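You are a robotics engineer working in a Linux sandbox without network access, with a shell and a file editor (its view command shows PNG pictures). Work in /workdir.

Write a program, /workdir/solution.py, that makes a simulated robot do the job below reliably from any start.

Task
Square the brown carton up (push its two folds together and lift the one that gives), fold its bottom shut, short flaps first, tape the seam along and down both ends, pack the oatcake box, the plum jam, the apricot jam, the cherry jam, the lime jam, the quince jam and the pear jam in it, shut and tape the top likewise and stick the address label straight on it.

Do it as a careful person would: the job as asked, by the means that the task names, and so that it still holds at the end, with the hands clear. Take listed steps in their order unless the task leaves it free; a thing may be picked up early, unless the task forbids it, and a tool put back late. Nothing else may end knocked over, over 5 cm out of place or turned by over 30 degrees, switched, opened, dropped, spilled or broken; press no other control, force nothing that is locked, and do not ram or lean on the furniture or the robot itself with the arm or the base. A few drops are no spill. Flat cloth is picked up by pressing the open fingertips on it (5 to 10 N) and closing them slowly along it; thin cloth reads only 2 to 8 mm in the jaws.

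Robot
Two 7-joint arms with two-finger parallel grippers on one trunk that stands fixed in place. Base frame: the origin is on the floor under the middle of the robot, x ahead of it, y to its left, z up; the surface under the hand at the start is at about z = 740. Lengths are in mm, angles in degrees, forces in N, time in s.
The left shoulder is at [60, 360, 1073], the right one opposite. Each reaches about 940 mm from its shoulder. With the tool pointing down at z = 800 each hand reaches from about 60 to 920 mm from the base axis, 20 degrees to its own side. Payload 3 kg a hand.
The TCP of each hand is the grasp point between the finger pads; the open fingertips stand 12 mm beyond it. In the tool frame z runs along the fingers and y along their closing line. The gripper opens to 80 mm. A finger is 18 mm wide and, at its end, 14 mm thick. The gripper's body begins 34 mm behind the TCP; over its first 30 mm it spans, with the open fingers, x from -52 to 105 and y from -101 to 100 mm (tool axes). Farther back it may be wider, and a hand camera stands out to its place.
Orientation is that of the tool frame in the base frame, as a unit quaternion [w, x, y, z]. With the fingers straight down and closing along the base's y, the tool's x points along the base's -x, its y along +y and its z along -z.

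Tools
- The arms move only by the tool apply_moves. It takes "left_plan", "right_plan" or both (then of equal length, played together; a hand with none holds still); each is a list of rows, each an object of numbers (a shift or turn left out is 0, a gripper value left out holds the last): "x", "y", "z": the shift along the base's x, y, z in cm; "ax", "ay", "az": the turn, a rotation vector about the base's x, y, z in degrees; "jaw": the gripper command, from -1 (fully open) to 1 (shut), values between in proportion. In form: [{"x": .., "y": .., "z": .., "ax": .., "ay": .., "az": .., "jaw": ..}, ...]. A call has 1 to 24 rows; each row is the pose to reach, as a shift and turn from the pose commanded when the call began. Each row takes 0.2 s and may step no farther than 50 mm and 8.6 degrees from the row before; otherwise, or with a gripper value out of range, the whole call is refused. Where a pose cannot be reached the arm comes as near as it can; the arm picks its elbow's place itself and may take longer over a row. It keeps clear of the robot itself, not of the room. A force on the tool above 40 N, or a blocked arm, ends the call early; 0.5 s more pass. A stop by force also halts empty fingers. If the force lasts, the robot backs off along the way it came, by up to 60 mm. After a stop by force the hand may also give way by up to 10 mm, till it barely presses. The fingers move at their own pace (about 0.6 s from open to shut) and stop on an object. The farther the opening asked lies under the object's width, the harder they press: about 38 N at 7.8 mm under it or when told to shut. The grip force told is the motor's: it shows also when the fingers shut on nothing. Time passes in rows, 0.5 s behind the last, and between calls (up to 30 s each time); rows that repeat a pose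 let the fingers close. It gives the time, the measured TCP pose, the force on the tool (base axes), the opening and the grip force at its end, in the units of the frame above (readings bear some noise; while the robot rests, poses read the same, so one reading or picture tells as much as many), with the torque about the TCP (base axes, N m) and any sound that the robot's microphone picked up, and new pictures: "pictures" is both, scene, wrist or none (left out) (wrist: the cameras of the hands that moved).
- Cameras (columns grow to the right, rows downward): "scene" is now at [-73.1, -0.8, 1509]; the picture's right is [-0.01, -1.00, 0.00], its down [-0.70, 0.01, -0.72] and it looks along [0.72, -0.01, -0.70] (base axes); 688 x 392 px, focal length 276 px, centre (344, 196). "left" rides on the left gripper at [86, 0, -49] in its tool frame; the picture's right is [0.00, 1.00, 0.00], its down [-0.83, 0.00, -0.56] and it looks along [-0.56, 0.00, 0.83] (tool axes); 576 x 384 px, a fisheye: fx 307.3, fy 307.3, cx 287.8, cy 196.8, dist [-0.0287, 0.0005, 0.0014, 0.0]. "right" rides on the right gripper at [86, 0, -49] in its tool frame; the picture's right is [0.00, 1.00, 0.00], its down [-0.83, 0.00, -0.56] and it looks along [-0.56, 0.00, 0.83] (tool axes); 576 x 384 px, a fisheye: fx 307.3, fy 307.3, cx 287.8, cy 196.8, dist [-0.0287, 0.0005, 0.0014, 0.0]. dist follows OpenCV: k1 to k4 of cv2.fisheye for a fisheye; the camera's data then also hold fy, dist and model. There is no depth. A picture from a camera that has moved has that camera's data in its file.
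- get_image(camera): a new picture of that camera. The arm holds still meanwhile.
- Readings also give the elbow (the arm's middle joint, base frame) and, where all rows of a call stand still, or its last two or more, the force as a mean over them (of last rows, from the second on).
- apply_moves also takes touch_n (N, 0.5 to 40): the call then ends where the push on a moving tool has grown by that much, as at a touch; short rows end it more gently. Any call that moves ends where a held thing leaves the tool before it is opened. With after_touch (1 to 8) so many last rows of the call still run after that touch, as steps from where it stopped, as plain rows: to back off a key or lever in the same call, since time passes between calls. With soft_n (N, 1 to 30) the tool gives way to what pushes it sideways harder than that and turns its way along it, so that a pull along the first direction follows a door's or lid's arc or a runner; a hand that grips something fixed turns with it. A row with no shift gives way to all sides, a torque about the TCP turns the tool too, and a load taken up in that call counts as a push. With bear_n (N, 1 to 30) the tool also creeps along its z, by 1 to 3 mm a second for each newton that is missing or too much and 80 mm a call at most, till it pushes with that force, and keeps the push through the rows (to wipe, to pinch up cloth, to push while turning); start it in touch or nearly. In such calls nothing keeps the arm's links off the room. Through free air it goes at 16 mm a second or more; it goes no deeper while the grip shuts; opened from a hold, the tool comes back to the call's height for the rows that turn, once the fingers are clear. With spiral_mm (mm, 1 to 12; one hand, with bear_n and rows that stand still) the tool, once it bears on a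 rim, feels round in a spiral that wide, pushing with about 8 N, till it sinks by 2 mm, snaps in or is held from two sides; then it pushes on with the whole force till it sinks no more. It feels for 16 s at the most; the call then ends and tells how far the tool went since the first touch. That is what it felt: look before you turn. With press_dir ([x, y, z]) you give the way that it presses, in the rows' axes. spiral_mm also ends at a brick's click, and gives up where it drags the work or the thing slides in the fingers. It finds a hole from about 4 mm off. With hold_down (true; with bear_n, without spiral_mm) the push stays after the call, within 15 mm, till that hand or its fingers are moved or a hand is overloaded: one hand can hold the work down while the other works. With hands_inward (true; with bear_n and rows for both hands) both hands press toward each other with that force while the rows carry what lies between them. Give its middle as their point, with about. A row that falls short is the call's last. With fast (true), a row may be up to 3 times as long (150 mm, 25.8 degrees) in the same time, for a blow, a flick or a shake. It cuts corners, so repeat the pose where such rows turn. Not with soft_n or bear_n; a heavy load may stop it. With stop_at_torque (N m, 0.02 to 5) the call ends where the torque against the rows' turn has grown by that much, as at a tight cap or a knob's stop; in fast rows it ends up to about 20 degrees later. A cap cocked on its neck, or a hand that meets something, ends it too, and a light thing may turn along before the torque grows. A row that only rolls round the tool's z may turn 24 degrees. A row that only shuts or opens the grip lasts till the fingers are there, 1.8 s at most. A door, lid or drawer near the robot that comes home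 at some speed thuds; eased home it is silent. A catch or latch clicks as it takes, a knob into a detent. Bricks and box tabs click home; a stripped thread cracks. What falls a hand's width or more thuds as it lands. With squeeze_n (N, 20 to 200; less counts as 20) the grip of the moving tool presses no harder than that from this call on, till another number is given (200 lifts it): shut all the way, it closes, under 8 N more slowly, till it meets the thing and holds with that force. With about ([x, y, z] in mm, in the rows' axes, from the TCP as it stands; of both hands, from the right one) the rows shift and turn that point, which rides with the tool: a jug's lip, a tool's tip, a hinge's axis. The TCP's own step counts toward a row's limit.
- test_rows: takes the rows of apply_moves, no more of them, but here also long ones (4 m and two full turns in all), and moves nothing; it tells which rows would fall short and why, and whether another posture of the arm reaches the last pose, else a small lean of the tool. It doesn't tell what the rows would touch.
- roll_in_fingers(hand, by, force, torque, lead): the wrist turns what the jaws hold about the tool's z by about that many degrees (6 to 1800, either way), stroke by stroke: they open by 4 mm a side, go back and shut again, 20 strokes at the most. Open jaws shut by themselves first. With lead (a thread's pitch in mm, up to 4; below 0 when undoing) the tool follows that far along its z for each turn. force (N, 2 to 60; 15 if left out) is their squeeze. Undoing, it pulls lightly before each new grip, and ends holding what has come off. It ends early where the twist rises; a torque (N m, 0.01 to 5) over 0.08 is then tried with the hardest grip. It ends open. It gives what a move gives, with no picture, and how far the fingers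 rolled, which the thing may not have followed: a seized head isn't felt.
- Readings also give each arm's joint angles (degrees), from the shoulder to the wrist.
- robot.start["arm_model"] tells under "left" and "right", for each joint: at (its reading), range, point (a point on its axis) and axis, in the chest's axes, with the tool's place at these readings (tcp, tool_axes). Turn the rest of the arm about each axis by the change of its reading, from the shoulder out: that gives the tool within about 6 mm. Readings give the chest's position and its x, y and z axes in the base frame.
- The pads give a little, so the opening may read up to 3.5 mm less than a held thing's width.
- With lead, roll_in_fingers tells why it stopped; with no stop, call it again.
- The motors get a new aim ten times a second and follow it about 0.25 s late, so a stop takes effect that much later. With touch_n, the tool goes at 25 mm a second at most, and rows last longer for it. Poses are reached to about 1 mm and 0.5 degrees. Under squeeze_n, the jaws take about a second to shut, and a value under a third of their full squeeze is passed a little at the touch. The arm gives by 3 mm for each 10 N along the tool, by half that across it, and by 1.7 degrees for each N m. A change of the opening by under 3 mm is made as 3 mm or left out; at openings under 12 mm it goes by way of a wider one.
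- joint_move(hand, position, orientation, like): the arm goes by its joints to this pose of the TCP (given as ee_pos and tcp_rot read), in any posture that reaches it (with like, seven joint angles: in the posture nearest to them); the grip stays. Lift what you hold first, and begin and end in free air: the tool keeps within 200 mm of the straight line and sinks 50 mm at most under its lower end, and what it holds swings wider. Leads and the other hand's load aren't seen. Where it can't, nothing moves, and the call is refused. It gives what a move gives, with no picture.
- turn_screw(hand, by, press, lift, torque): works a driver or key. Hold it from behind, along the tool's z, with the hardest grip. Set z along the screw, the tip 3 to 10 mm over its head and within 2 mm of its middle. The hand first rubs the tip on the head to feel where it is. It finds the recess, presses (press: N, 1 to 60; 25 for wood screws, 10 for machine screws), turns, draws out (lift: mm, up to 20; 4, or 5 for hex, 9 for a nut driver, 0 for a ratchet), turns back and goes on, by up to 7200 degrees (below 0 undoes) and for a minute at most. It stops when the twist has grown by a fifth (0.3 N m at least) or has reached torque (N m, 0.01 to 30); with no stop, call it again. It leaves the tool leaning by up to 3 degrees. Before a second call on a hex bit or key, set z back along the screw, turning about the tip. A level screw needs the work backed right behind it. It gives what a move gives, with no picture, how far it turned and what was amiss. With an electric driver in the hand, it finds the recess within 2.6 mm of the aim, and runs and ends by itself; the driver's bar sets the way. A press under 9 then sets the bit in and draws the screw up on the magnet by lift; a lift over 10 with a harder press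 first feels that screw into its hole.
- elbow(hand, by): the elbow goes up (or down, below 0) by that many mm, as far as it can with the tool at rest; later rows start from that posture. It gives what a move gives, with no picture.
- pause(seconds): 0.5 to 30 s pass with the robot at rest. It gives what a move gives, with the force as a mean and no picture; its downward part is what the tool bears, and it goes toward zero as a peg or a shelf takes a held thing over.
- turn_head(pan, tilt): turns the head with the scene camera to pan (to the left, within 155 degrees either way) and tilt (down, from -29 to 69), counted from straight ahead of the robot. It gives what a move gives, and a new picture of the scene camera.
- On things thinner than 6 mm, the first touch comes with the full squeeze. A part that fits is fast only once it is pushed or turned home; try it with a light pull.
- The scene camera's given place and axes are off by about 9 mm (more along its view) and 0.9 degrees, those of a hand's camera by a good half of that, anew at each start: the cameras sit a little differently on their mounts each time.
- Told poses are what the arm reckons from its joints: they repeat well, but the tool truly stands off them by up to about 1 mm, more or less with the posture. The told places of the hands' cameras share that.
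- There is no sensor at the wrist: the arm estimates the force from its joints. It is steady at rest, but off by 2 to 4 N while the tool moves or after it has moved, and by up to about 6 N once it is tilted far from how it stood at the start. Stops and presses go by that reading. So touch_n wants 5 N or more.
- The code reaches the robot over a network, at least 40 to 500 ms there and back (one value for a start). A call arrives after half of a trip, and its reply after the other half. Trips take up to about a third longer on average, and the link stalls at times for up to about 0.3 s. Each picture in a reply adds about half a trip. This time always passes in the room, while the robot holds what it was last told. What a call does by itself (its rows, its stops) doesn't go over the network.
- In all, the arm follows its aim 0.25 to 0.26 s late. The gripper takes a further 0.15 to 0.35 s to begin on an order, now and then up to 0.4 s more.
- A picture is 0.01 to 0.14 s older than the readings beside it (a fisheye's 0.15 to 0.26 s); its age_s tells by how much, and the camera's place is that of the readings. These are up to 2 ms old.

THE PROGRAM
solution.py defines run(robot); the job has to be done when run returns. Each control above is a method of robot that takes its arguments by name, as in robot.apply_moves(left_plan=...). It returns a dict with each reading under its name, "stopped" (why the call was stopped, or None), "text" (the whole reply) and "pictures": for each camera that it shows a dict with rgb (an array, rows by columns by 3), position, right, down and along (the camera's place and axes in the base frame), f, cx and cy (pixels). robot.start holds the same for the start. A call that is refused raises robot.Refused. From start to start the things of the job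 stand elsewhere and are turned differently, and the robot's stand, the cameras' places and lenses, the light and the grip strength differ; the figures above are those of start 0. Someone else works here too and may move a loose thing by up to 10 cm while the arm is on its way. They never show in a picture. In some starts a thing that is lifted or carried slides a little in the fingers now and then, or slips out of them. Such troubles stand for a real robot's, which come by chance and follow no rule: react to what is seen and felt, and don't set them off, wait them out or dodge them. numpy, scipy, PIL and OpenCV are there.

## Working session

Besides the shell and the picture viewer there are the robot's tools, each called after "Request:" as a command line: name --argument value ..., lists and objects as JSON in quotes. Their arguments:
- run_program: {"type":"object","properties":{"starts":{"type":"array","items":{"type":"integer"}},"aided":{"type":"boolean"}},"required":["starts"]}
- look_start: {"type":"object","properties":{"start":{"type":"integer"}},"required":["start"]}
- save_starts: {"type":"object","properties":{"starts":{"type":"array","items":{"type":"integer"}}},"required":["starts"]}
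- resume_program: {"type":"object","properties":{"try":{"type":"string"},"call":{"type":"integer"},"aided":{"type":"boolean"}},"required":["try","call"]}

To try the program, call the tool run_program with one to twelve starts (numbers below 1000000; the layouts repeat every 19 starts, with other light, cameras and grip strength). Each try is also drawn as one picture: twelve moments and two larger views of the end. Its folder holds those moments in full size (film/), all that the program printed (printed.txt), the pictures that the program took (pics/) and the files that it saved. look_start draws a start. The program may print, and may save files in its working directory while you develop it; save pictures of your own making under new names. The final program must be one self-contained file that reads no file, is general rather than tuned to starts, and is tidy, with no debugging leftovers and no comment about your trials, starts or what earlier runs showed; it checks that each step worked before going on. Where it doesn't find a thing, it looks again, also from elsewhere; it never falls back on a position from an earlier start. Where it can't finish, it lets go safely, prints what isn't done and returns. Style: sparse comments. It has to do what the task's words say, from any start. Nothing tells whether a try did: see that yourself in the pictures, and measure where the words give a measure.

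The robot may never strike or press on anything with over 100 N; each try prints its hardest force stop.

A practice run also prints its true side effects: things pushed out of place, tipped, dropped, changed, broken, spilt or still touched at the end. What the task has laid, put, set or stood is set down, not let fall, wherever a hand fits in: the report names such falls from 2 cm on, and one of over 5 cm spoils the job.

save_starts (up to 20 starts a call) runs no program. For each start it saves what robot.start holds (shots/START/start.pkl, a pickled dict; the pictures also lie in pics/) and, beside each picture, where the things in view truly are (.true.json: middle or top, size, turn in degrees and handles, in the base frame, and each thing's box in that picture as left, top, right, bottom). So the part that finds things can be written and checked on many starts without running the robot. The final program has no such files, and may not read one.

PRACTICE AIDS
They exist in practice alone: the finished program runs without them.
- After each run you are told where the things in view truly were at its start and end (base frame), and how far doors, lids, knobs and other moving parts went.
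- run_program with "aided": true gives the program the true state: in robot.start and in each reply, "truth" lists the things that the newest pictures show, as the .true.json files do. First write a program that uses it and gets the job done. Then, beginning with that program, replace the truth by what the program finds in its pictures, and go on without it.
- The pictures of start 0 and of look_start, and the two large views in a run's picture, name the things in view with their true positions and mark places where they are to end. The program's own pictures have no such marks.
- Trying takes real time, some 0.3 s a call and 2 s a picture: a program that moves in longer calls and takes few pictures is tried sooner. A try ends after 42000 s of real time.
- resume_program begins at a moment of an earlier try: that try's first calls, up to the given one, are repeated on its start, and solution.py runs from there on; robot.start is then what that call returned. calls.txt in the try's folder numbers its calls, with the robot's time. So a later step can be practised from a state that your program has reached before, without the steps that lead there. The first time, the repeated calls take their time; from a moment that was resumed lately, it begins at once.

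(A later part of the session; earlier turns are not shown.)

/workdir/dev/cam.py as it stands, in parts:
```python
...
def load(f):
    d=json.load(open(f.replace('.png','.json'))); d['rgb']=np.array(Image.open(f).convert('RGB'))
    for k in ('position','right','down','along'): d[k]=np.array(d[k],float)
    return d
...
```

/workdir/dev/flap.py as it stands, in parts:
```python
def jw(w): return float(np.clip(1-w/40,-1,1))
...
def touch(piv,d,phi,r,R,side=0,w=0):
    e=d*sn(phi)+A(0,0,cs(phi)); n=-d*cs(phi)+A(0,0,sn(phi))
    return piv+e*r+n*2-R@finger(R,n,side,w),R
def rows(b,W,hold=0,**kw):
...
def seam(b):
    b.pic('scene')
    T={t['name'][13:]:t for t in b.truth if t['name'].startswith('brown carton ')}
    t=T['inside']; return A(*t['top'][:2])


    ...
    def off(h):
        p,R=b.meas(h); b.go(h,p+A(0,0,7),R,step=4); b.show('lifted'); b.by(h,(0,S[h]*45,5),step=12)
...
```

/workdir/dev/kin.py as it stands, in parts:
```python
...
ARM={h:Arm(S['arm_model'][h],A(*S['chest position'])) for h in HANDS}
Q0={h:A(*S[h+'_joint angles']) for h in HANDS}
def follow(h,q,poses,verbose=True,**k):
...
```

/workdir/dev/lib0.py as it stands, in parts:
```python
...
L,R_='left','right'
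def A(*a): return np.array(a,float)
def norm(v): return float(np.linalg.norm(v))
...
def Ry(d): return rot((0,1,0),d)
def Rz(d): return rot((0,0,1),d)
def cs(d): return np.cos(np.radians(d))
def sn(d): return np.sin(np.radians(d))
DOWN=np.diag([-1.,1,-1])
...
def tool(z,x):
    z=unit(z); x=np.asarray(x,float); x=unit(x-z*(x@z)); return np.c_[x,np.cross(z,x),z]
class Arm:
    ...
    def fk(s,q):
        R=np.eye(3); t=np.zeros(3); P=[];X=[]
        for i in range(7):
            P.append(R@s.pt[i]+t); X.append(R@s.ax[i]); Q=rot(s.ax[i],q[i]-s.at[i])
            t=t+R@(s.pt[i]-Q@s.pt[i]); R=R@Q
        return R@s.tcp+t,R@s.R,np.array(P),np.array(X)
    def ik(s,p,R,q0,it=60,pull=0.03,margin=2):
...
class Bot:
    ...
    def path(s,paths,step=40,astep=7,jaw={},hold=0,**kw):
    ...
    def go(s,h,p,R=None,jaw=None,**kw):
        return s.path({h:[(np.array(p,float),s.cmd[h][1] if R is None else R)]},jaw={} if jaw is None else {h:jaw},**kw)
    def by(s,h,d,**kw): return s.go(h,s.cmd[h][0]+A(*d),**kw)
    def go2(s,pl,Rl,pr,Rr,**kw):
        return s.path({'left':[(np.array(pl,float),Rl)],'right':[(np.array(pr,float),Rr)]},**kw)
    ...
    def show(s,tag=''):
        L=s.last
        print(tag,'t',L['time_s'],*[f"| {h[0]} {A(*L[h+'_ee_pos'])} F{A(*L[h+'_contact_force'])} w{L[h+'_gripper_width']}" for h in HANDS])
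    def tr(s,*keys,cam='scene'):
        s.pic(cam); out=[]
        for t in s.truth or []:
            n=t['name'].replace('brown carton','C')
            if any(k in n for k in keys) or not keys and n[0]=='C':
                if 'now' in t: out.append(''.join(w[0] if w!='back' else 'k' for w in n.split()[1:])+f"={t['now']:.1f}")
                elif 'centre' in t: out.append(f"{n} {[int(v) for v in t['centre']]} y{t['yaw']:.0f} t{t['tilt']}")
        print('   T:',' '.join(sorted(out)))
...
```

```bash
cd /workdir; cat dev/flap.py; echo ------; cat dev/e1.py; echo -----; cat dev/turn.py; echo ----; cat dev/mk.sh dev/last.sh; echo ---; cat runs/035_start0/printed.txt | tail -60
```

```text
def jw(w): return float(np.clip(1-w/40,-1,1))
def finger(R,n,side,w):
    k=-R.T@n
    return A(9*np.clip(k[0]*8,-1,1),side*(w/2+7)+7*np.clip(k[1]*8,-1,1),12)
def touch(piv,d,phi,r,R,side=0,w=0):
    e=d*sn(phi)+A(0,0,cs(phi)); n=-d*cs(phi)+A(0,0,sn(phi))
    return piv+e*r+n*2-R@finger(R,n,side,w),R
def rows(b,W,hold=0,**kw):
    # W: hand -> list of (p,R,width)
    N=len(next(iter(W.values()))); W={h:v+[v[-1]]*hold for h,v in W.items()}
    for i in range(0,N+hold,24):
        args={}
        for h in W:
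            p0,R0=b.cmd[h]
            args[h+'_plan']=[dict(zip(('x','y','z','ax','ay','az','jaw'),map(float,[*(p-p0)/10,*rv(R@R0.T),jw(w)]))) for p,R,w in W[h][i:i+24]]
        b.last=b.r.apply_moves(**args,**kw)
        if b.last['stopped']: print('  note:',b.notes()); b.show('STOP'); b.tr(); raise SystemExit
        for h in W: b.cmd[h]=W[h][i:i+24][-1][:2]
    return True

T=20
def endR(s,ro,t=T): return Ry(-ro)@tool((0,-s*cs(t),-sn(t)),(0,0,1))
def span(I,al,r):
    ro=al
    for _ in range(4):
        o=2+11.5*abs(sn(al-ro)); d=A(87-r*sn(al)+o*cs(al),r*cs(al)+o*sn(al))-I
        w=np.sqrt(d@d-11.5**2); ro=np.degrees(np.arctan2(d[1],d[0])-np.arctan2(11.5,w))
    return w-14,ro
def corner(R,w): return R@A(-9,-np.sign(R[0,1])*(w/2+14),12)

def ocorner(R,w): return R@A(-9,np.sign(R[0,1])*w/2,12)
def seam(b):
    b.pic('scene')
    T={t['name'][13:]:t for t in b.truth if t['name'].startswith('brown carton ')}
    t=T['inside']; return A(*t['top'][:2])


def shut(b,c,zp):
    S={L:1,R_:-1}; P={}; xi=22
    for h,s in S.items():
        R=endR(s,30); piv=A(c[0],c[1]+s*122,zp); d=A(0,-s,0); sd=-np.sign(R[0,1])
        P[h]=[touch(piv,d,f,r,R,sd,80) for f,r in zip((0,10,20,30,40,50,60,70,80,90,97),(60,57,53,48,42,36,31,28,26,25,25))]
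        for p,_ in P[h]: p[0]=c[0]+xi-corner(R,80)[0]
        P[h].append((P[h][-1][0]-A(0,s*2,9),R))
    b.path({h:[(P[h][0][0]+A(0,s*70,100),P[h][0][1]),(P[h][0][0]+A(0,s*30,0),P[h][0][1])] for h,s in S.items()},jaw={L:-1,R_:-1})
    b.path(P,step=6,hold=2); b.show('97'); b.tr()
    I={h:b.cmd[h][0]+corner(b.cmd[h][1],80) for h in S}
    W={h:[] for h in S}
    for al in (0,5,10,15,20,25,30,35,40,46,53,60):
        w,ro=span(A(xi,-8),al,52-al*.22)
        for h,s in S.items():
            R=endR(s,ro); prev=W[h][-1][:2] if W[h] else b.cmd[h]
            W[h]+=[(*prev,w),(I[h]-corner(R,w),R,w)]
    rows(b,W,hold=2); b.show(al); b.tr()
    def two(i,o):
        d=o-i; w=np.hypot(d[0],d[2])-14; R=endR(1,np.degrees(np.arctan2(d[2],d[0])))
        return i-corner(R,w),R,w
    def off(h):
        p,R=b.meas(h); b.go(h,p+A(0,0,7),R,step=4); b.show('lifted'); b.by(h,(0,S[h]*45,5),step=12)
    off(L); b.tr()
    y=I[L][1]; i1=A(c[0]-32,y,zp+4-11); O=i1+80*A(cs(33),0,sn(33))
    p,R,w=two(i1,O); b.go(L,p+A(0,45,40),R,jaw=jw(w),hold=1); b.go(L,p+A(0,0,30)); b.go(L,p,step=5,hold=2); b.show('stepped'); b.tr()
    off(R_); b.by(R_,(0,-20,80)); b.show('right off'); b.tr()
    rows(b,{L:[two(i1,i1+80*A(cs(a),0,sn(a))) for a in np.linspace(33,2,12)]},hold=2); b.show('flat'); b.tr()
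    o1=i1+80*A(cs(2),0,sn(2))
    i2=o1-A(42,0,0); up=A(0,0,15)
    rows(b,{L:[two(i1+(up+A(0,0,6))*k/3,o1) for k in (1,2,3)]+[two(i1+up+A(i2[0]-i1[0],0,3)*k/9,o1) for k in range(1,10)]},hold=2)
    rows(b,{L:[two(i2+up*k/5,o1) for k in (3,2,1,0)]},hold=2); b.show('narrow'); b.tr()
    c=seam(b); zp+=4; b.go(R_,A(c[0]-110,c[1]-150,zp+150),DOWN,jaw=1)
    piv=A(c[0]-87,c[1]-20,zp)
    P=[touch(piv,A(1,0,0),a,72-a*.2,DOWN) for a in range(0,91,5)]
    b.go(R_,P[0][0]+A(-20,0,50)); b.go(R_,P[0][0]+A(-20,0,0)); b.path({R_:P+[(P[-1][0]-A(0,0,7),DOWN)]},step=8,hold=2); b.show('front'); b.tr()
    i3=o1-A(93,0,0)
    rows(b,{L:[two(i2+up*k/5,o1) for k in (1,2,3)]+[two(i2+up*.6+(i3-i2)*k/10,o1) for k in range(1,11)]},hold=2)
    rows(b,{L:[two(i3+up*k/5,o1) for k in (2,1,0)]},hold=2); b.show('wide')
    b.by(R_,(0,0,100)); b.tr(); b.show()
------
def rep(b,k):
    b.show(k); b.pic('scene')
    print('     ',[(t['name'][13:16],t.get('centre',t.get('top')),t.get('now',t.get('yaw'))) for t in b.truth if t['name'][13:] in('inside','left wall','')])
def run(robot):
    b=Bot(robot); R=endR(-1,0,10)
    b.go(R_,A(673,-200,900),R,jaw=1); b.go(R_,A(673,-165,900)); rep(b,'near')
    for k in range(4):
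        b.by(R_,(0,3,0),step=1.5,hold=3); rep(b,k)
    b.by(R_,(0,-40,0)); rep(b,'back')
    for d in ((6,0,0),(-12,0,0),(0,-6,0),(0,12,0)):
        b.by(L,d,step=2,hold=3); rep(b,d)
-----
def grips(c,a,off,half,t=25,a0=-65):
    out=[]
    for s in (1,-1):
        R=Ry(a+a0)@tool((0,-s*cs(t),-sn(t)),(0,0,1))
        out+=[c+Ry(a)@A(off[0],s*half,off[1])-R@A(9,0,12),R]
    return out
def turn(b,c,c2,off,a0=-65):
    g=lambda c,a,half:grips(c,a,off,half,a0=a0)
    J={L:-.25,R_:-.25}
    b.go2(*g(c+A(0,0,130),0,170),jaw=J); b.go2(*g(c,0,150)); b.go2(*g(c,0,126),step=10); b.go2(*g(c,0,120),step=3); b.show('squeeze')
    m=(c+c2)/2; m[2]=918
    W=[g(A(c[0],c[1],895),0,120)]+[g(A(*(c+(c2-c)*a/90)[:2],905+15*sn(2*a)),a,120) for a in range(10,91,10)]
    b.path({L:[w[:2] for w in W],R_:[w[2:] for w in W]},step=15,astep=4); b.show('turned'); b.tr()
    b.go2(*g(c2+A(0,0,8),90,120),step=10); b.go2(*g(c2,90,120),step=3); b.show('down')
    b.go2(*g(c2,90,130),step=3); b.go2(*g(c2,90,180)); b.tr()
    b.go2(*g(c2+A(0,0,130),90,220))
----
#!/bin/bash
cat /workdir/dev/lib0.py "$@" > /workdir/solution.py
#!/bin/bash
ls -d /workdir/runs/* | tail -1
---
near t 215.6 | l [706.8  74.8 940.8] F[ 4.1  0.1 18.6] w26.9 | r [ 673.1 -164.9  899.7] F[ 1.3 -1.2 -1. ] w0.0
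      [('', [587.0, -25.0, 876.0], -90.0), ('', [730.0, 480.0, 770.0], 90.0), ('ins', [674.0, -25.0, 921.0], -90.0), ('', [765.0, 368.0, 772.0], 77.0), ('', [570.0, 350.0, 772.0], -69.0), ('', [625.0, 432.0, 772.0], -41.0), ('', [599.0, -341.0, 772.0], 100.0), ('', [593.0, -466.0, 772.0], -20.0), ('', [660.0, -519.0, 772.0], 15.0), ('', [845.0, 295.0, 815.0], -90.0), ('lef', [674.0, 95.0, 876.0], 88.2)]
0 t 217.6 | l [706.8  74.7 940.8] F[ 4.  -0.2 18.1] w26.9 | r [ 673.4 -164.7  900. ] F[-0.3 -4.   0.5] w0.0
      [('', [588.0, -25.0, 876.0], -90.0), ('', [730.0, 480.0, 770.0], 90.0), ('ins', [675.0, -24.0, 921.0], -90.0), ('', [765.0, 368.0, 772.0], 77.0), ('', [570.0, 350.0, 772.0], -69.0), ('', [625.0, 432.0, 772.0], -41.0), ('', [599.0, -341.0, 772.0], 100.0), ('', [593.0, -466.0, 772.0], -20.0), ('', [660.0, -519.0, 772.0], 15.0), ('', [845.0, 295.0, 815.0], -90.0), ('lef', [674.0, 95.0, 876.0], 88.2)]
1 t 219.6 | l [706.8  74.6 940.8] F[ 4.  -0.1 18.2] w26.9 | r [ 674.  -164.1  900.5] F[-0.4 -8.9  1.5] w0.0
      [('', [589.0, -25.0, 877.0], -89.0), ('', [730.0, 480.0, 770.0], 90.0), ('ins', [675.0, -24.0, 921.0], -89.0), ('', [765.0, 368.0, 772.0], 77.0), ('', [570.0, 350.0, 772.0], -69.0), ('', [625.0, 432.0, 772.0], -41.0), ('', [599.0, -341.0, 772.0], 100.0), ('', [593.0, -466.0, 772.0], -20.0), ('', [660.0, -519.0, 772.0], 15.0), ('', [845.0, 295.0, 815.0], -90.0), ('lef', [675.0, 95.0, 876.0], 88.2)]
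2 t 221.6 | l [706.8  74.7 940.9] F[ 4.   0.1 18.3] w26.9 | r [ 674.3 -162.8  901.6] F[ -0.4 -11.6   3.4] w0.0
      [('', [590.0, -23.0, 877.0], -90.0), ('', [730.0, 480.0, 770.0], 90.0), ('ins', [676.0, -22.0, 922.0], -90.0), ('', [765.0, 368.0, 772.0], 77.0), ('', [570.0, 350.0, 772.0], -69.0), ('', [625.0, 432.0, 772.0], -41.0), ('', [599.0, -341.0, 772.0], 100.0), ('', [593.0, -466.0, 772.0], -20.0), ('', [660.0, -519.0, 772.0], 15.0), ('', [845.0, 295.0, 815.0], -90.0), ('lef', [676.0, 96.0, 876.0], 88.1)]
3 t 223.5 | l [706.8  74.7 940.8] F[ 4.   0.  18.1] w26.9 | r [ 674.3 -158.7  901.1] F[ 0.4 -9.8  2.3] w0.0
      [('', [591.0, -18.0, 877.0], -90.0), ('', [730.0, 480.0, 770.0], 90.0), ('ins', [678.0, -18.0, 922.0], -90.0), ('', [765.0, 368.0, 772.0], 77.0), ('', [570.0, 350.0, 772.0], -69.0), ('', [625.0, 432.0, 772.0], -41.0), ('', [599.0, -341.0, 772.0], 100.0), ('', [593.0, -466.0, 772.0], -20.0), ('', [660.0, -519.0, 772.0], 15.0), ('', [845.0, 295.0, 815.0], -90.0), ('lef', [679.0, 101.0, 876.0], 88.0)]
back t 224.8 | l [706.9  74.8 940.7] F[ 3.8 -0.4 17.9] w26.9 | r [ 672.7 -192.8  899.7] F[ 1.2 -0.5 -1.5] w0.0
      [('', [589.0, -19.0, 876.0], -90.0), ('', [730.0, 480.0, 770.0], 90.0), ('ins', [676.0, -19.0, 921.0], -90.0), ('', [765.0, 368.0, 772.0], 77.0), ('', [570.0, 350.0, 772.0], -69.0), ('', [625.0, 432.0, 772.0], -41.0), ('', [599.0, -341.0, 772.0], 100.0), ('', [593.0, -466.0, 772.0], -20.0), ('', [660.0, -519.0, 772.0], 15.0), ('', [845.0, 295.0, 815.0], -90.0), ('lef', [677.0, 100.0, 876.0], 88.0)]
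(6, 0, 0) t 227.0 | l [712.7  74.8 940.6] F[ 3.3 -0.4 17.9] w26.9 | r [ 672.8 -192.8  899.8] F[ 1.1 -0.2 -1.2] w0.0
      [('', [589.0, -19.0, 876.0], -90.0), ('', [730.0, 480.0, 770.0], 90.0), ('ins', [676.0, -19.0, 921.0], -90.0), ('', [765.0, 368.0, 772.0], 77.0), ('', [570.0, 350.0, 772.0], -69.0), ('', [625.0, 432.0, 772.0], -41.0), ('', [599.0, -341.0, 772.0], 100.0), ('', [593.0, -466.0, 772.0], -20.0), ('', [660.0, -519.0, 772.0], 15.0), ('', [845.0, 295.0, 815.0], -90.0), ('lef', [677.0, 100.0, 876.0], 88.0)]
(-12, 0, 0) t 229.9 | l [700.9  74.6 940.5] F[ 3.6  0.1 19.3] w26.9 | r [ 672.8 -192.9  899.8] F[ 1.  -0.3 -1.8] w0.0
      [('', [589.0, -19.0, 876.0], -90.0), ('', [730.0, 480.0, 770.0], 90.0), ('ins', [676.0, -19.0, 921.0], -90.0), ('', [765.0, 368.0, 772.0], 77.0), ('', [570.0, 350.0, 772.0], -69.0), ('', [625.0, 432.0, 772.0], -41.0), ('', [599.0, -341.0, 772.0], 100.0), ('', [593.0, -466.0, 772.0], -20.0), ('', [660.0, -519.0, 772.0], 15.0), ('', [845.0, 295.0, 815.0], -90.0), ('lef', [677.0, 100.0, 876.0], 88.0)]
(0, -6, 0) t 232.1 | l [701.3  68.8 940.7] F[ 3.1  0.5 20. ] w26.9 | r [ 672.8 -192.9  899.8] F[ 0.8 -0.3 -1.7] w0.0
      [('', [589.0, -19.0, 876.0], -90.0), ('', [730.0, 480.0, 770.0], 90.0), ('ins', [676.0, -19.0, 921.0], -90.0), ('', [765.0, 368.0, 772.0], 77.0), ('', [570.0, 350.0, 772.0], -69.0), ('', [625.0, 432.0, 772.0], -41.0), ('', [599.0, -341.0, 772.0], 100.0), ('', [593.0, -466.0, 772.0], -20.0), ('', [660.0, -519.0, 772.0], 15.0), ('', [845.0, 295.0, 815.0], -90.0), ('lef', [677.0, 100.0, 876.0], 88.0)]
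(0, 12, 0) t 234.8 | l [700.7  80.3 940.6] F[ 2.3  0.4 19.6] w26.9 | r [ 672.8 -192.8  899.8] F[ 0.8 -0.2 -1.9] w0.0
      [('', [589.0, -19.0, 876.0], -90.0), ('', [730.0, 480.0, 770.0], 90.0), ('ins', [676.0, -19.0, 921.0], -90.0), ('', [765.0, 368.0, 772.0], 77.0), ('', [570.0, 350.0, 772.0], -69.0), ('', [625.0, 432.0, 772.0], -41.0), ('', [599.0, -341.0, 772.0], 100.0), ('', [593.0, -466.0, 772.0], -20.0), ('', [660.0, -519.0, 772.0], 15.0), ('', [845.0, 295.0, 815.0], -90.0), ('lef', [677.0, 100.0, 876.0], 88.0)]
```

```bash
cd /workdir; tail -12 runs/033_start0/printed.txt | cut -c1-330; echo; tail -25 runs/034_start0/printed.txt | cut -c1-330; python3 -c "
import json
for t in json.load(open('shots/0/pics/000_scene.true.json')) if isinstance(json.load(open('shots/0/pics/000_scene.true.json')),list) else json.load(open('shots/0/pics/000_scene.true.json'))['things']: print(t)
" 2>&1 | cut -c1-260; cat dev/kin.py
```

```text
stepped t 198.3 | l [671.7  75.2 957.2] F[ 2.8  1.4 13.7] w65.9 | r [ 714.3 -128.1  947.8] F[ 3.3  3.2 15.2] w33.3
   T: C [584, -26, 876] y-89 t90 kbf=54.8 kw=91.8 lbf=95.0 lw=88.2 rbf=95.4 rw=88.2
lifted t 200.1 | l [672.2  75.2 957.3] F[ 3.6  1.5 14.4] w66.2 | r [ 713.8 -128.2  954.9] F[ 1.5  0.4 -2.3] w33.6
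right off t 202.9 | l [672.3  75.2 957.4] F[ 4.5  1.3 13.8] w66.2 | r [ 713.2 -193.5 1039.8] F[ 0.7  0.2 -1.4] w33.6
   T: C [584, -26, 876] y-89 t90 fbf=0.0 kbf=54.3 kw=91.8 lbf=95.1 lw=88.3 rbf=88.8
flat t 206.6 | l [686.6  74.6 939. ] F[ 2.6  1.  17.6] w66.6 | r [ 713.5 -193.5 1040.3] F[ 1.1  0.8 -1.6] w33.6
   T: C [586, -26, 876] y-89 t90 fbf=0.0 kbf=90.3 kw=91.8 lbf=91.0 lw=88.2 rbf=90.0
narrow t 212.3 | l [706.8  74.9 940.8] F[ 3.5  0.  18.5] w26.9 | r [ 713.6 -193.3 1040.2] F[ 0.8  0.  -0.9] w33.6
   T: C [587, -26, 876] y-89 t90 fbf=0.0 kbf=90.3 kw=91.8 lbf=90.0 lw=88.2 rbf=90.0
  note: stopped in row 20 (right hand): the force on the tool passed its limit at 41 N (the readings are from after the stop); the commanded pose is now the measured one
STOP t 223.9 | l [707.2  75.6 939.1] F[3.3 0.1 0.5] w26.9 | r [640.8 -41.7 975.8] F[-3.4 -3.8  8.4] w9.6
   T: C [649, -38, 876] y-80 t91 fbf=6.0 kbf=90.0 lbf=89.7 ltf=1.3 lw=87.7 rbf=89.7

 t 220.0 | l [706.7  75.  940.8] F[ 3.1  0.2 18.6] w26.9 | r [ 555.   -45.3 1011.6] F[-0.3 -0.9  0.1] w0.0
0 t 222.1 | l [706.7  75.  940.8] F[ 3.2  0.2 18.6] w26.9 | r [ 563.5  -45.3 1011.1] F[-0.3 -0.4  0.9] w0.0
[('lef', [672.0, 51.0, 923.0], 90.0), ('fro', [587.0, -26.0, 970.0], 0.0), ('lef', [673.0, 95.0, 876.0], 88.2)]
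1 t 224.4 | l [706.7  75.  940.8] F[ 3.2  0.1 18.6] w26.9 | r [ 571.2  -45.4 1011.1] F[-0.3 -0.7 -0.2] w0.0
[('lef', [672.0, 51.0, 923.0], 90.0), ('fro', [587.0, -26.0, 970.0], 0.0), ('lef', [673.0, 95.0, 876.0], 88.2)]
2 t 226.3 | l [706.7  75.  940.8] F[ 3.2  0.2 18.7] w26.9 | r [ 575.7  -45.7 1011. ] F[-1.4 -1.   0. ] w0.0
[('lef', [672.0, 51.0, 923.0], 90.0), ('fro', [587.0, -26.0, 970.0], 0.0), ('lef', [673.0, 95.0, 876.0], 88.2)]
3 t 228.3 | l [706.7  75.  940.8] F[ 3.2  0.2 18.6] w26.9 | r [ 579.2  -45.5 1011.5] F[-2.2 -1.7 -0.9] w0.0
[('lef', [672.0, 51.0, 923.0], 90.0), ('fro', [589.0, -25.0, 970.0], 1.6), ('lef', [673.0, 95.0, 876.0], 88.2)]
4 t 230.2 | l [706.7  75.  940.7] F[ 3.1  0.2 18.4] w26.9 | r [ 583.3  -45.3 1011.2] F[-1.6 -1.5 -1.2] w0.0
[('lef', [674.0, 51.0, 923.0], 90.0), ('fro', [592.0, -25.0, 970.0], 3.1), ('lef', [675.0, 95.0, 876.0], 88.2)]
5 t 232.2 | l [706.7  75.  940.6] F[ 3.1  0.2 18.1] w26.9 | r [ 587.2  -45.4 1011.2] F[-1.1 -1.  -1. ] w0.0
[('lef', [677.0, 51.0, 923.0], 90.0), ('fro', [595.0, -25.0, 970.0], 4.1), ('lef', [678.0, 95.0, 876.0], 88.2)]
6 t 234.1 | l [706.6  75.  940.4] F[ 3.1  0.3 17.7] w26.9 | r [ 591.   -45.2 1011.1] F[-3.1 -1.1 -0.2] w0.0
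[('lef', [680.0, 51.0, 923.0], 90.0), ('fro', [599.0, -26.0, 970.0], 4.6), ('lef', [681.0, 95.0, 876.0], 88.2)]
7 t 236.1 | l [706.5  75.1 940.3] F[ 3.2  0.2 17.2] w26.9 | r [ 595.3  -45.2 1011.7] F[-0.9 -0.2  1. ] w0.0
[('lef', [684.0, 51.0, 923.0], 90.0), ('fro', [603.0, -26.0, 970.0], 4.7), ('lef', [685.0, 94.0, 876.0], 88.2)]
8 t 238.1 | l [706.5  75.1 940. ] F[ 3.2  0.3 16.5] w26.9 | r [ 598.7  -45.  1011.7] F[-2.5 -1.   0.5] w0.0
[('lef', [687.0, 51.0, 922.0], 90.0), ('fro', [606.0, -26.0, 970.0], 5.0), ('lef', [687.0, 94.0, 876.0], 88.2)]
{'name': 'oatcake box', 'centre': [719.0, 250.0, 770.0], 'size': [100.0, 40.0, 60.0], 'yaw': 57.0, 'tilt': 0, 'foot_top_z': [740.0, 800.0], 'box': [267, 177, 295, 203]}
{'name': 'brown carton inside', 'top': [675.0, 70.0, 828.0], 'size': [228.0, 158.0], 'yaw': -90.0}
{'name': 'plum jam', 'centre': [765.0, 368.0, 772.0], 'size': [50.0, 50.0, 64.0], 'yaw': 77.0, 'tilt': 0, 'foot_top_z': [740.0, 804.0], 'box': [246, 172, 261, 191]}
{'name': 'apricot jam', 'centre': [563.0, 234.0, 772.0], 'size': [50.0, 50.0, 64.0], 'yaw': 22.0, 'tilt': 0, 'foot_top_z': [740.0, 804.0], 'box': [270, 209, 286, 229]}
{'name': 'cherry jam', 'centre': [625.0, 432.0, 772.0], 'size': [50.0, 50.0, 64.0], 'yaw': -41.0, 'tilt': 0, 'foot_top_z': [740.0, 804.0], 'box': [219, 196, 237, 217]}
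{'name': 'lime jam', 'centre': [599.0, -341.0, 772.0], 'size': [50.0, 50.0, 64.0], 'yaw': 100.0, 'tilt': 0, 'foot_top_z': [740.0, 804.0], 'box': [428, 203, 445, 222]}
{'name': 'quince jam', 'centre': [593.0, -466.0, 772.0], 'size': [50.0, 50.0, 64.0], 'yaw': -20.0, 'tilt': 0, 'foot_top_z': [740.0, 804.0], 'box': [462, 204, 481, 225]}
{'name': 'pear jam', 'centre': [690.0, -287.0, 772.0], 'size': [50.0, 50.0, 64.0], 'yaw': -75.0, 'tilt': 0, 'foot_top_z': [740.0, 804.0], 'box': [410, 186, 425, 205]}
{'name': 'address label', 'centre': [845.0, 295.0, 815.0], 'size': [76.0, 114.0, 0.0], 'yaw': -90.0, 'tilt': 0, 'foot_top_z': [814.0, 816.0], 'box': [262, 153, 285, 170]}
{'name': 'brown carton back bottom flap', 'centre': [626.0, -100.0, 752.0], 'handles': [[591.0, -139.0, 752.0]], 'moves': 'turns', 'axis': [0.0, -1.0, 0.0], 'pivot': [669.0, -100.0, 752.0], 'now': 0.0, 'shut_open': [90.0, 0.0], 'box': [339, 202, 403, 220]}
{'name': 'brown carton back wall', 'centre': [720.0, -100.0, 752.0], 'moves': 'turns', 'axis': [-1.0, 0.0, 0.0], 'pivot': [720.0, -220.0, 750.0], 'now': 178.0, 'shut_open': [90.0, 0.0], 'box': [338, 185, 400, 203]}
{'name': 'brown carton back top flap', 'centre': [814.0, -100.0, 752.0], 'handles': [[849.0, -100.0, 752.0]], 'moves': 'turns', 'axis': [0.0, 1.0, 0.0], 'pivot': [771.0, -100.0, 752.0], 'now': 0.0, 'shut_open': [90.0, 0.0], 'box': [340, 172, 396, 185]}
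{'name': 'blue tape gun', 'centre': [834.0, -371.0, 769.0], 'size': [307.0, 125.0, 58.0], 'yaw': 10.0, 'tilt': 0, 'foot_top_z': [740.0, 798.0], 'handles': [[745.0, -404.0, 769.0]], 'box': [412, 146, 453, 200]}
{'name': 'brown carton left bottom flap', 'centre': [630.0, 105.0, 749.0], 'handles': [[595.0, 78.0, 750.0]], 'moves': 'turns', 'axis': [0.0, -1.0, 0.03], 'pivot': [673.0, 105.0, 749.0], 'now': 0.0, 'shut_open': [90.0, 0.0], 'box': [293, 202, 338, 220]}
{'name': 'brown carton left wall', 'centre': [720.0, 105.0, 749.0], 'moves': 'turns', 'axis': [-1.0, 0.0, 0.0], 'pivot': [720.0, 20.0, 750.0], 'now': 2.0, 'shut_open': [90.0, 0.0], 'box': [295, 185, 339, 203]}
{'name': 'brown carton front bottom flap', 'centre': [626.0, 70.0, 742.0], 'handles': [[591.0, 109.0, 742.0]], 'moves': 'turns', 'axis': [0.0, 1.0, 0.0], 'pivot': [669.0, 70.0, 742.0], 'now': 0.0, 'shut_open': [90.0, 0.0], 'box': [293, 204, 356, 221]}
from lib0 import *
import pickle
S=pickle.load(open('/workdir/shots/0/start.pkl','rb'))
ARM={h:Arm(S['arm_model'][h],A(*S['chest position'])) for h in HANDS}
Q0={h:A(*S[h+'_joint angles']) for h in HANDS}
def follow(h,q,poses,verbose=True,**k):
    a=ARM[h]; p0,R0=a.fk(q)[:2]; worst=0
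    for p,R in poses:
        w=rv(R@R0.T); n=int(max(norm(p-p0)/40,norm(w)/8))+1; e=0
        for i in range(1,n+1):
            q,e1=a.ik(p0+(p-p0)*i/n,Rot.from_rotvec(np.radians(w)*i/n).as_matrix()@R0,q,it=12,**k); e=max(e,e1)
        P=a.fk(q)[2]; worst=max(worst,e)
        if verbose: print(h[0],q.round(),'err %.0f slack %.0f'%(e,a.slack(q)),'elbow',P[3].round(),'wrist',P[5].round())
        p0,R0=p,R
    return q,worst
```

```bash
cd /workdir; cat > dev/flap2.py <<'E'
S={L:1,R_:-1}
def sideR(s,t=12): return tool((0,-s*sn(t),-cs(t)),(-1,0,0))
def crossR(s,t=28): return tool((0,-s*sn(t),-cs(t)),(0,s,0))
def shorts(b,c,zp,last):
    P={}
    F=np.linspace(0,last,16)
    for h,s in S.items():
        R=sideR(s); piv=A(c[0]+10,c[1]+s*122,zp)
        P[h]=[touch(piv,A(0,-s,0),f,np.interp(f,(0,45,90,135),(58,52,36,28)),R,-s,80) for f in F]
    b.path({h:[(P[h][0][0]+A(0,s*40,90),P[h][0][1]),(P[h][0][0]+A(0,s*20,0),P[h][0][1])] for h,s in S.items()},jaw={L:-1,R_:-1})
    b.path(P,step=12,hold=1); b.show(last); b.tr()
    b.path({h:[P[h][i] for i in (14,12,10,8)]+[(P[h][8][0]+A(0,s*40,110),P[h][0][1])] for h,s in S.items()},step=25); b.tr()
def longs(b,c,zp,F):
    P={}
    for h,s in S.items():
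        R=crossR(s); piv=A(c[0]+s*87,c[1]+s*8,zp); side=-np.sign(R[0,1])*s
        P[h]=[touch(piv,A(-s,0,0),f,62,R,side,80) for f in range(0,91,5)]
    b.path({h:[(P[h][0][0]+A(s*25,s*100,90),P[h][0][1]),(P[h][0][0]+A(s*25,0,70),P[h][0][1]),(P[h][0][0]+A(s*20,0,0),P[h][0][1])] for h,s in S.items()})
    k=0
    for f in F:
        b.path({h:P[h][k:f//5+1] for h in S},step=8,hold=2); k=f//5+1; b.show(f); b.tr()
E
cat > dev/e1.py <<'E'
def run(robot):
    b=Bot(robot); c=seam(b); print(c); b.show()
    shorts(b,c,923,108)
    longs(b,c,927,(10,20,30,45,70,90))
E
dev/mk.sh dev/flap.py dev/flap2.py dev/e1.py
```

```text
(no output)
```

Request:
resume_program --try "020_start0" --call 116 --aided true

```text
start 0: the program ran to its end; ended at 192 s after 10 calls; force stops 1, the hardest at 44 N; side effects: parcel back bottom is still touched; parcel front bottom is still touched; picture: runs/036_start0/film.png
truly, at the start (base frame, mm): oatcake box middle [719.0, 250.0, 770.0], turned 57.0 degrees; brown carton inside top [675.0, 70.0, 828.0], turned -90.0 degrees; plum jam middle [765.0, 368.0, 772.0], turned 77.0 degrees; apricot jam middle [563.0, 234.0, 772.0], turned 22.0 degrees; cherry jam middle [625.0, 432.0, 772.0], turned -41.0 degrees; lime jam middle [599.0, -341.0, 772.0], turned 100.0 degrees; quince jam middle [593.0, -466.0, 772.0], turned -20.0 degrees; pear jam middle [690.0, -287.0, 772.0], turned -75.0 degrees; address label middle [845.0, 295.0, 815.0], turned -90.0 degrees; brown carton back bottom flap middle [626.0, -100.0, 752.0], turned to 0.0 degrees (shut 90.0, open 0.0); brown carton back wall middle [720.0, -100.0, 752.0], turned to 178.0 degrees (shut 90.0, open 0.0); brown carton back top flap middle [814.0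, -100.0, 752.0], turned to 0.0 degrees (shut 90.0, open 0.0); blue tape gun middle [834.0, -371.0, 769.0], turned 10.0 degrees; brown carton left bottom flap middle [630.0, 105.0, 749.0], turned to 0.0 degrees (shut 90.0, open 0.0); brown carton left wall middle [720.0, 105.0, 749.0], turned to 2.0 degrees (shut 90.0, open 0.0); brown carton front bottom flap middle [626.0, 70.0, 742.0], turned to 0.0 degrees (shut 90.0, open 0.0)
truly, at the end (base frame, mm): brown carton middle [588.0, -29.0, 876.0], turned -90.0 degrees; oatcake box middle [730.0, 480.0, 770.0], turned 90.0 degrees; brown carton inside top [674.0, -29.0, 921.0], turned -90.0 degrees; plum jam middle [765.0, 368.0, 772.0], turned 77.0 degrees; apricot jam middle [570.0, 350.0, 772.0], turned -69.0 degrees; cherry jam middle [625.0, 432.0, 772.0], turned -41.0 degrees; lime jam middle [599.0, -341.0, 772.0], turned 100.0 degrees; quince jam middle [593.0, -466.0, 772.0], turned -20.0 degrees; pear jam middle [660.0, -519.0, 772.0], turned 15.0 degrees; address label middle [845.0, 295.0, 815.0], turned -90.0 degrees; brown carton front bottom flap middle [590.0, -29.0, 970.0], turned to 3.7 degrees (shut 90.0, open 0.0); brown carton back bottom flap middle [759.0, -29.0, 970.0], turned to 3.7 degrees (shut 90.0, open 0.0); brown carton back wall middle [761.0, -29.0, 876.0], turned to 90.1 degrees (shut 90.0, open 0.0); brown carton left bottom flap middle [674.0, 59.0, 950.0], turned to 51.8 degrees (shut 90.0, open 0.0); brown carton right bottom flap middle [675.0, -116.0, 950.0], turned to 52.2 degrees (shut 90.0, open 0.0); brown carton left wall middle [674.0, 93.0, 876.0], turned to 89.9 degrees (shut 90.0, open 0.0)
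truly, parts that move: brown carton back bottom flap turns from 90 (shut) to 0 (open) degrees: 0 at the start, 0 to 3.7 on the way, 3.7 at the end; brown carton back wall turns from 90 (shut) to 0 (open) degrees: 178 at the start, 90.1 to 178 on the way, 90.1 at the end; brown carton back top flap turns from 90 (shut) to 0 (open) degrees: 0 at the start, 0 to 0 on the way, 0 at the end; brown carton left bottom flap turns from 90 (shut) to 0 (open) degrees: 0 at the start, 0 to 99.9 on the way, 51.8 at the end; brown carton left wall turns from 90 (shut) to 0 (open) degrees: 2 at the start, 2 to 90 on the way, 89.9 at the end; brown carton front bottom flap turns from 90 (shut) to 0 (open) degrees: 0 at the start, 0 to 3.7 on the way, 3.7 at the end; brown carton right bottom flap turns from 90 (shut) to 0 (open) degrees: -0.1 at the start, -0.1 to 101.1 on the way, 52.2 at the end; brown carton right wall turns from 90 (shut) to 0 (open) degrees: 89.9 at the start, 89.9 to 90 on the way, 89.9 at the end
[671. -27.]
 t 172.1 | l [ 670.4  200.1 1120.3] F[ 0.9  1.1 -0.3] w72.0 | r [ 670.7 -249.8 1118.8] F[ 0.  -0.4  0. ] w72.3
108 t 179.2 | l [681.4 101.8 921.8] F[ 2.4 -4.5  5.4] w80.0 | r [ 680.4 -156.7  922. ] F[-0.7  3.   4.9] w80.0
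   T: C [584, -27, 876] y-90 t90 lbf=99.9 ltf=0.0 lw=90.0 rbf=101.1 rtf=-0.1 rw=90.0
   T: C [585, -27, 876] y-90 t90 fbf=0.0 kbf=0.1 lbf=51.8 lw=89.9 rbf=52.2 rw=89.9
  note: left hand out of reach, approached as far as the arm can: row 14 (row 14: the arm is stretched; short by 14.0 mm and 7.0 degrees)
  off left [ -8.1 104.8  87.8] 6.6 [  2.6  63.7  40.2  26.7 -10.5  84.8 -63.8]
  off right [  -5.9 -100.6   90.7] 0.6 [  8.5 -14.4   9.7 135.1  36.6  55.3 -92. ]
  note: left hand out of reach, approached as far as the arm can: row 18 (row 18: the arm is stretched; short by 8.0 mm and 0.0 degrees)
  off left [ 8.3 16.6 10. ] 0.5 [ 10.5  70.6  38.7  25.3 -10.5  77.5 -66.7]
  off right [-11.2  -6.6   1.7] 1.1 [ 14.2   3.   16.3 130.   38.4  37.6 -88.4]
  note: stopped in row 2 (left hand): the force on the tool passed its limit at 44 N (the readings are from after the stop); the commanded pose is now the measured one
STOP t 191.4 | l [ 810.6   -1.6 1012.1] F[ 5.6  3.4 -0.3] w79.4 | r [ 532.5  -38.3 1005.5] F[-5.1 -4.2  3.2] w79.4
   T: C [587, -29, 876] y-90 t90 fbf=3.7 kbf=3.6 kw=90.1 lbf=51.8 lw=89.9 rbf=52.2
```

```bash
cd /workdir/dev; cat > /tmp/r.py <<'E'
import sys; sys.path.insert(0,'/workdir/dev')
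from kin import *
exec(open('/workdir/dev/flap2.py').read())
a=ARM[L]; p,R,P,X=a.fk(Q0[L]); print(P.round(),p); print(a.lo,a.hi)
print([round(norm(P[i+1]-P[i])) for i in range(6)],norm(p-P[5]))
for name,R in (('vert180',Rz(-179)@DOWN),('cross28',crossR(1,28)),('cross40',crossR(1,40))):
  for z in (890,1010,1080):
    out=[]
    for y in (-30,20,70):
        q,e=follow(L,Q0[L],[(A(600,200,z),Rz(-90)@DOWN),(A(650,y,z),R)],verbose=False); x=650
        while True:
            q,e=a.ik(A(x+5,y,z),R,q,it=15)
            if e>1: break
            x+=5
        out.append(x)
    print(name,z,out)
E
python3 /tmp/r.py; grep -h -i "weigh\|held\|lift" /workdir/runs/00[3-7]*/printed.txt | head -12 | cut -c1-200
```

```text
[[  60.  360. 1073.]
 [  60.  360. 1073.]
 [  33.  363. 1388.]
 [ 114.  351. 1395.]
 [ 495.  295. 1313.]
 [ 495.  295. 1313.]
 [ 581.  282. 1206.]] [ 581.2  282.2 1106.4]
[-164.  -99. -164.    6. -164.  -33. -209.] [164.  99. 164. 174. 164. 179. 119.]
[0, 316, 82, 393, 0, 138] 224.89276922392037
vert180 890 [765, 790, 810]
vert180 1010 [750, 775, 795]
vert180 1080 [730, 755, 775]
cross28 890 [810, 830, 840]
cross28 1010 [800, 820, 835]
cross28 1080 [785, 805, 820]
cross40 890 [820, 835, 850]
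cross40 1010 [815, 835, 845]
cross40 1080 [805, 820, 835]
held t 8.7 | l [718.7 249.9 870.1] F[ 0.1  0.  -2.3] w39.0 | r [ 621.5 -239.1 1051.8] F[-1.  -0.9 -0.9] w80.0
held t 23.6 | l [563.  233.8 874.8] F[ 0.2  1.6 -1.7] w49.3 | r [ 621.2 -239.3 1051.9] F[-1.6 -1.7  0.1] w80.0
held t 37.9 | l [570.1 350.  900. ] F[ 0.5  1.4 -1.2] w80.0 | r [ 690.2 -287.5  875.2] F[-1.  -1.7 -1.9] w48.3
```

```bash
cd /workdir; ls runs/020_start0 runs/020_start0/* | head -40; cat runs/020_start0/printed.txt | cut -c1-220; sed -n '85,120p' runs/020_start0/calls.txt | cut -c1-260
```

```text
runs/020_start0/calls.txt
runs/020_start0/film.png
runs/020_start0/printed.txt
runs/020_start0/solution.py

runs/020_start0:
calls.txt
film
film.png
pics
printed.txt
solution.py

runs/020_start0/film:
00_143s.png
01_150s.png
02_151s.png
03_151s.png
04_153s.png
05_155s.png
06_157s.png
07_163s.png
08_172s.png
09_172s.png
10_172s.png
11_172s.png

runs/020_start0/pics:
132_scene.json
132_scene.png
134_scene.json
134_scene.png
136_scene.json
136_scene.png
138_scene.json
138_scene.png
143_scene.json
143_scene.png
148_scene.json
148_scene.png
0 [ 3.3 14.2 -5.4] [  1.  -13.2  -3.1] l [719, 95, 911] 90.6 [0.01, 0.0]
30 [ 2.4 13.4 -2.9] [  0.2 -13.8  -2.9] l [704, 95, 911] 91.0 [0.01, 0.5]
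60 [ 3.4 14.4 -3.1] [  1.7 -12.8  -2.1] l [688, 95, 909] 90.7 [0.01, 0.87]
90 [ 2.3 14.3 -2.3] [  2.8 -14.9  -2.6] l [672, 95, 909] 90.0 [0.0, 1.0]
down t 160.0 | l [667.9 110.2 875.7] F[ 3.2 15.6  4.6] w72.0 | r [ 667.5 -164.9  874.8] F[  1.3 -15.6   4. ] w72.3
   T: C [584, -27, 876] y-90 t90 kw=90.1 lbf=0.0 ltf=0.0 lw=89.9 rbf=-0.1 rtf=-0.1 rw=89.9
   T: C [584, -27, 876] y-90 t90 fbf=0.0 kbf=0.1 kw=90.1 lbf=0.0 lw=89.9 rbf=-0.1 rw=89.9
 t 171.9 | l [ 670.   200.  1120.9] F[ 0.6  1.1 -0.3] w72.0 | r [ 670.3 -249.8 1119. ] F[ 0.4 -0.1  0.3] w72.3
85 106.4 s apply_moves
86 106.6 s get_image
87 108.7 s apply_moves
88 108.9 s get_image
89 129.7 s pause
90 129.9 s get_image
91 130.2 s get_image
92 133.7 s apply_moves
93 136.9 s apply_moves
94 140.3 s apply_moves
95 142.5 s apply_moves
96 143.8 s apply_moves
97 145.9 s apply_moves
98 147.1 s apply_moves
99 148.6 s apply_moves
100 150.5 s apply_moves
101 150.7 s get_image
102 152.6 s apply_moves
103 152.8 s get_image
104 155.0 s apply_moves
105 155.2 s get_image
106 157.1 s apply_moves
107 157.3 s get_image
108 158.7 s apply_moves
109 160.0 s apply_moves
110 161.9 s apply_moves
111 162.9 s apply_moves
112 163.1 s get_image
113 165.9 s apply_moves
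114 170.7 s apply_moves
115 171.9 s apply_moves
116 172.1 s get_image
```

```bash
cd /workdir; sed -n '/^def grips/,$p' runs/020_start0/solution.py; echo ....; sed -n '/^def campose/,$p' runs/013_start0/solution.py | tail -n +6
```

```text
def grips(c,a,off,half,t=25,a0=-65):
    out=[]
    for s in (1,-1):
        R=Ry(a+a0)@tool((0,-s*cs(t),-sn(t)),(0,0,1))
        out+=[c+Ry(a)@A(off[0],s*half,off[1])-R@A(9,0,12),R]
    return out
def turn(b,c,c2,off,a0=-65):
    g=lambda c,a,half:grips(c,a,off,half,a0=a0)
    J={L:-.25,R_:-.25}
    b.go2(*g(c+A(0,0,130),0,170),jaw=J); b.go2(*g(c,0,150)); b.go2(*g(c,0,126),step=10); b.go2(*g(c,0,120),step=3); b.show('squeeze')
    m=(c+c2)/2; m[2]=918
    W=[g(A(c[0],c[1],895),0,120)]+[g(A(*(c+(c2-c)*a/90)[:2],905+15*sn(2*a)),a,120) for a in range(10,91,10)]
    b.path({L:[w[:2] for w in W],R_:[w[2:] for w in W]},step=15,astep=4); b.show('turned'); b.tr()
    b.go2(*g(c2+A(0,0,8),90,120),step=10); b.go2(*g(c2,90,120),step=3); b.show('down')
    b.go2(*g(c2,90,130),step=3); b.go2(*g(c2,90,180)); b.tr()
    b.go2(*g(c2+A(0,0,130),90,220))
def st(b,tag):
    b.pic('scene'); T={t['name'][13:]:t for t in b.truth if 'wall' in t['name']}
    w=list(T.items())[0]
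    print(tag,b.force(L),b.force(R_),w[0][0],[int(v) for v in w[1]['centre']],w[1]['now'],w[1]['axis'][1:])
    return abs(w[1]['now']-90)<8
def run(robot):
    b=Bot(robot)
    c=A(715,-27,828.5); g=lambda c,a,half:grips(c,a,(0,0),half,t=15,a0=-30)
    b.go2(*g(c,0,140),step=5,jaw={L:-.8,R_:-.8}); H=114.5
    b.go2(*g(c,0,126),step=5)
    b.go2(*g(c,0,H),step=3)
    b.go2(*g(A(c[0],c[1],912),0,H),step=15); st(b,0)
    for a in (30,60,90):
        b.go2(*g(A(c[0]-a*.5,c[1],912),a,H),astep=5)
        if not st(b,a): return
    c=A(670,-27,875.5)
    b.go2(*g(c+A(0,0,8),90,H),step=10); b.go2(*g(c,90,H),step=3); b.show('down')
    b.go2(*g(c,90,130),step=3); b.go2(*g(c,90,180)); b.tr()
    b.go2(*g(c+A(0,0,200),90,220))
    b.go2(A(670,200,1120),DOWN,A(670,-250,1120),DOWN); b.tr(); b.show()
....
def grips(c,a,off,half,t=25,a0=-65):
    out=[]
    for s in (1,-1):
        R=Ry(a+a0)@tool((0,-s*cs(t),-sn(t)),(0,0,1))
        out+=[c+Ry(a)@A(off[0],s*half,off[1])-R@A(9,0,12),R]
    return out
def turn(b,c,c2,off,a0=-65):
    g=lambda c,a,half:grips(c,a,off,half,a0=a0)
    J={L:-.25,R_:-.25}
    b.go2(*g(c+A(0,0,130),0,170),jaw=J); b.go2(*g(c,0,150)); b.go2(*g(c,0,126),step=10); b.go2(*g(c,0,120),step=3); b.show('squeeze')
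    m=(c+c2)/2; m[2]=918
    W=[g(A(c[0],c[1],895),0,120)]+[g(A(*(c+(c2-c)*a/90)[:2],905+15*sn(2*a)),a,120) for a in range(10,91,10)]
    b.path({L:[w[:2] for w in W],R_:[w[2:] for w in W]},step=15,astep=4); b.show('turned'); b.tr()
    b.go2(*g(c2+A(0,0,8),90,120),step=10); b.go2(*g(c2,90,120),step=3); b.show('down')
    b.go2(*g(c2,90,130),step=3); b.go2(*g(c2,90,180)); b.tr()
    b.go2(*g(c2+A(0,0,130),90,220))
def run(robot):
    b=Bot(robot)
    b.go2((620,250,1030),DOWN,(620,-280,1030),DOWN)
    b.go2((620,250,1030),Rz(60)@DOWN,(620,-280,1030),Rz(-60)@DOWN)
    turn(b,A(716,-27,828.5),A(660,-15,876),(-10,25))
    b.tr()
```

```bash
cd /workdir; cat > dev/turn.py <<'E'
def grips(c,a,off,half,t=25,a0=-65):
    out=[]
    for s in (1,-1):
        R=Ry(a+a0)@tool((0,-s*cs(t),-sn(t)),(0,0,1))
        out+=[c+Ry(a)@A(off[0],s*half,off[1])-R@A(9,0,12),R]
    return out
E
cat > dev/flap2.py <<'E'
S={L:1,R_:-1}
def sideR(s,t=12): return tool((0,-s*sn(t),-cs(t)),(-1,0,0))
def crossR(s,t=28): return tool((0,-s*sn(t),-cs(t)),(0,s,0))
def shorts(b,c,zp,last):
    P={}
    F=np.linspace(0,last,16)
    for h,s in S.items():
        R=sideR(s); piv=A(c[0]+10,c[1]+s*122,zp)
        P[h]=[touch(piv,A(0,-s,0),f,np.interp(f,(0,45,90,135),(58,52,36,28)),R,-s,80) for f in F]
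    b.path({h:[(P[h][0][0]+A(0,s*40,90),P[h][0][1]),(P[h][0][0]+A(0,s*20,0),P[h][0][1])] for h,s in S.items()},jaw={L:-1,R_:-1})
    b.path(P,step=12,hold=1); b.show(last); b.tr()
    b.path({h:[P[h][i] for i in (14,12,10,8)]+[(P[h][8][0]+A(0,s*40,110),P[h][0][1])] for h,s in S.items()},step=25); b.tr()
def longs(b,c,zp,F,w=56):
    P={}
    for h,s in S.items():
        R=crossR(s); piv=A(c[0]+s*87,c[1]+s*6,zp); side=-np.sign(R[0,1])*s
        P[h]=[touch(piv,A(-s,0,0),f,62,R,side,w) for f in range(0,91,5)]
    b.path({h:[(A(c[0],c[1]+s*200,zp+150),P[h][0][1]),(P[h][0][0]+A(s*15,s*180,50),P[h][0][1]),(P[h][0][0]+A(s*15,s*130,0),P[h][0][1]),(P[h][0][0]+A(s*15,0,0),P[h][0][1])] for h,s in S.items()},jaw={h:jw(w) for h in S})
    k=0
    for f in F:
        b.path({h:P[h][k:f//5+1] for h in S},step=8,hold=2); k=f//5+1; b.show(f); b.tr()
def takeover(b,c,w=56,w2=24):
    b.by(R_,(0,-70,-2),step=15); b.show('right aside')
    p,R=b.cmd[L]; xf=p[0]-w/2
    rows(b,{L:[(A(xf+v/2,p[1]+(w-v),p[2]),R,v) for v in np.linspace(w,w2,8)]},hold=2)
    p=b.cmd[L][0]; b.go(L,A(c[0],p[1],p[2]),step=6,hold=1); b.show('over'); b.tr()
    b.by(R_,(0,-60,100)); b.show('held'); b.tr()
E
cat > dev/e1.py <<'E'
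def run(robot):
    b=Bot(robot)
    c=A(715,-27,828.5); g=lambda c,a,half:grips(c,a,(0,0),half,t=15,a0=-30)
    b.go2(*g(c,0,140),step=5,jaw={L:-.8,R_:-.8}); H=114.5
    b.go2(*g(c,0,126),step=5)
    b.go2(*g(c,0,H),step=3)
    b.go2(*g(A(c[0],c[1],912),0,H),step=15)
    for a in (30,60,90):
        b.go2(*g(A(c[0]-a*.8,c[1]+a*.2,912),a,H),astep=5)
    c=A(643,-9,875.5)
    b.go2(*g(c+A(0,0,8),90,H),step=10); b.go2(*g(c,90,H),step=3); b.show('down')
    b.go2(*g(c,90,130),step=3); b.go2(*g(c,90,180))
    b.go2(*g(c+A(0,0,200),90,220))
    b.go2(A(650,210,1120),DOWN,A(650,-230,1120),DOWN)
    c=seam(b); print(c); b.show()
    shorts(b,c,923,150)
    c=seam(b); print(c)
    longs(b,c,927,(10,30,60,90))
    takeover(b,c)
E
dev/mk.sh dev/turn.py dev/flap.py dev/flap2.py dev/e1.py
```

```text
(no output)
```

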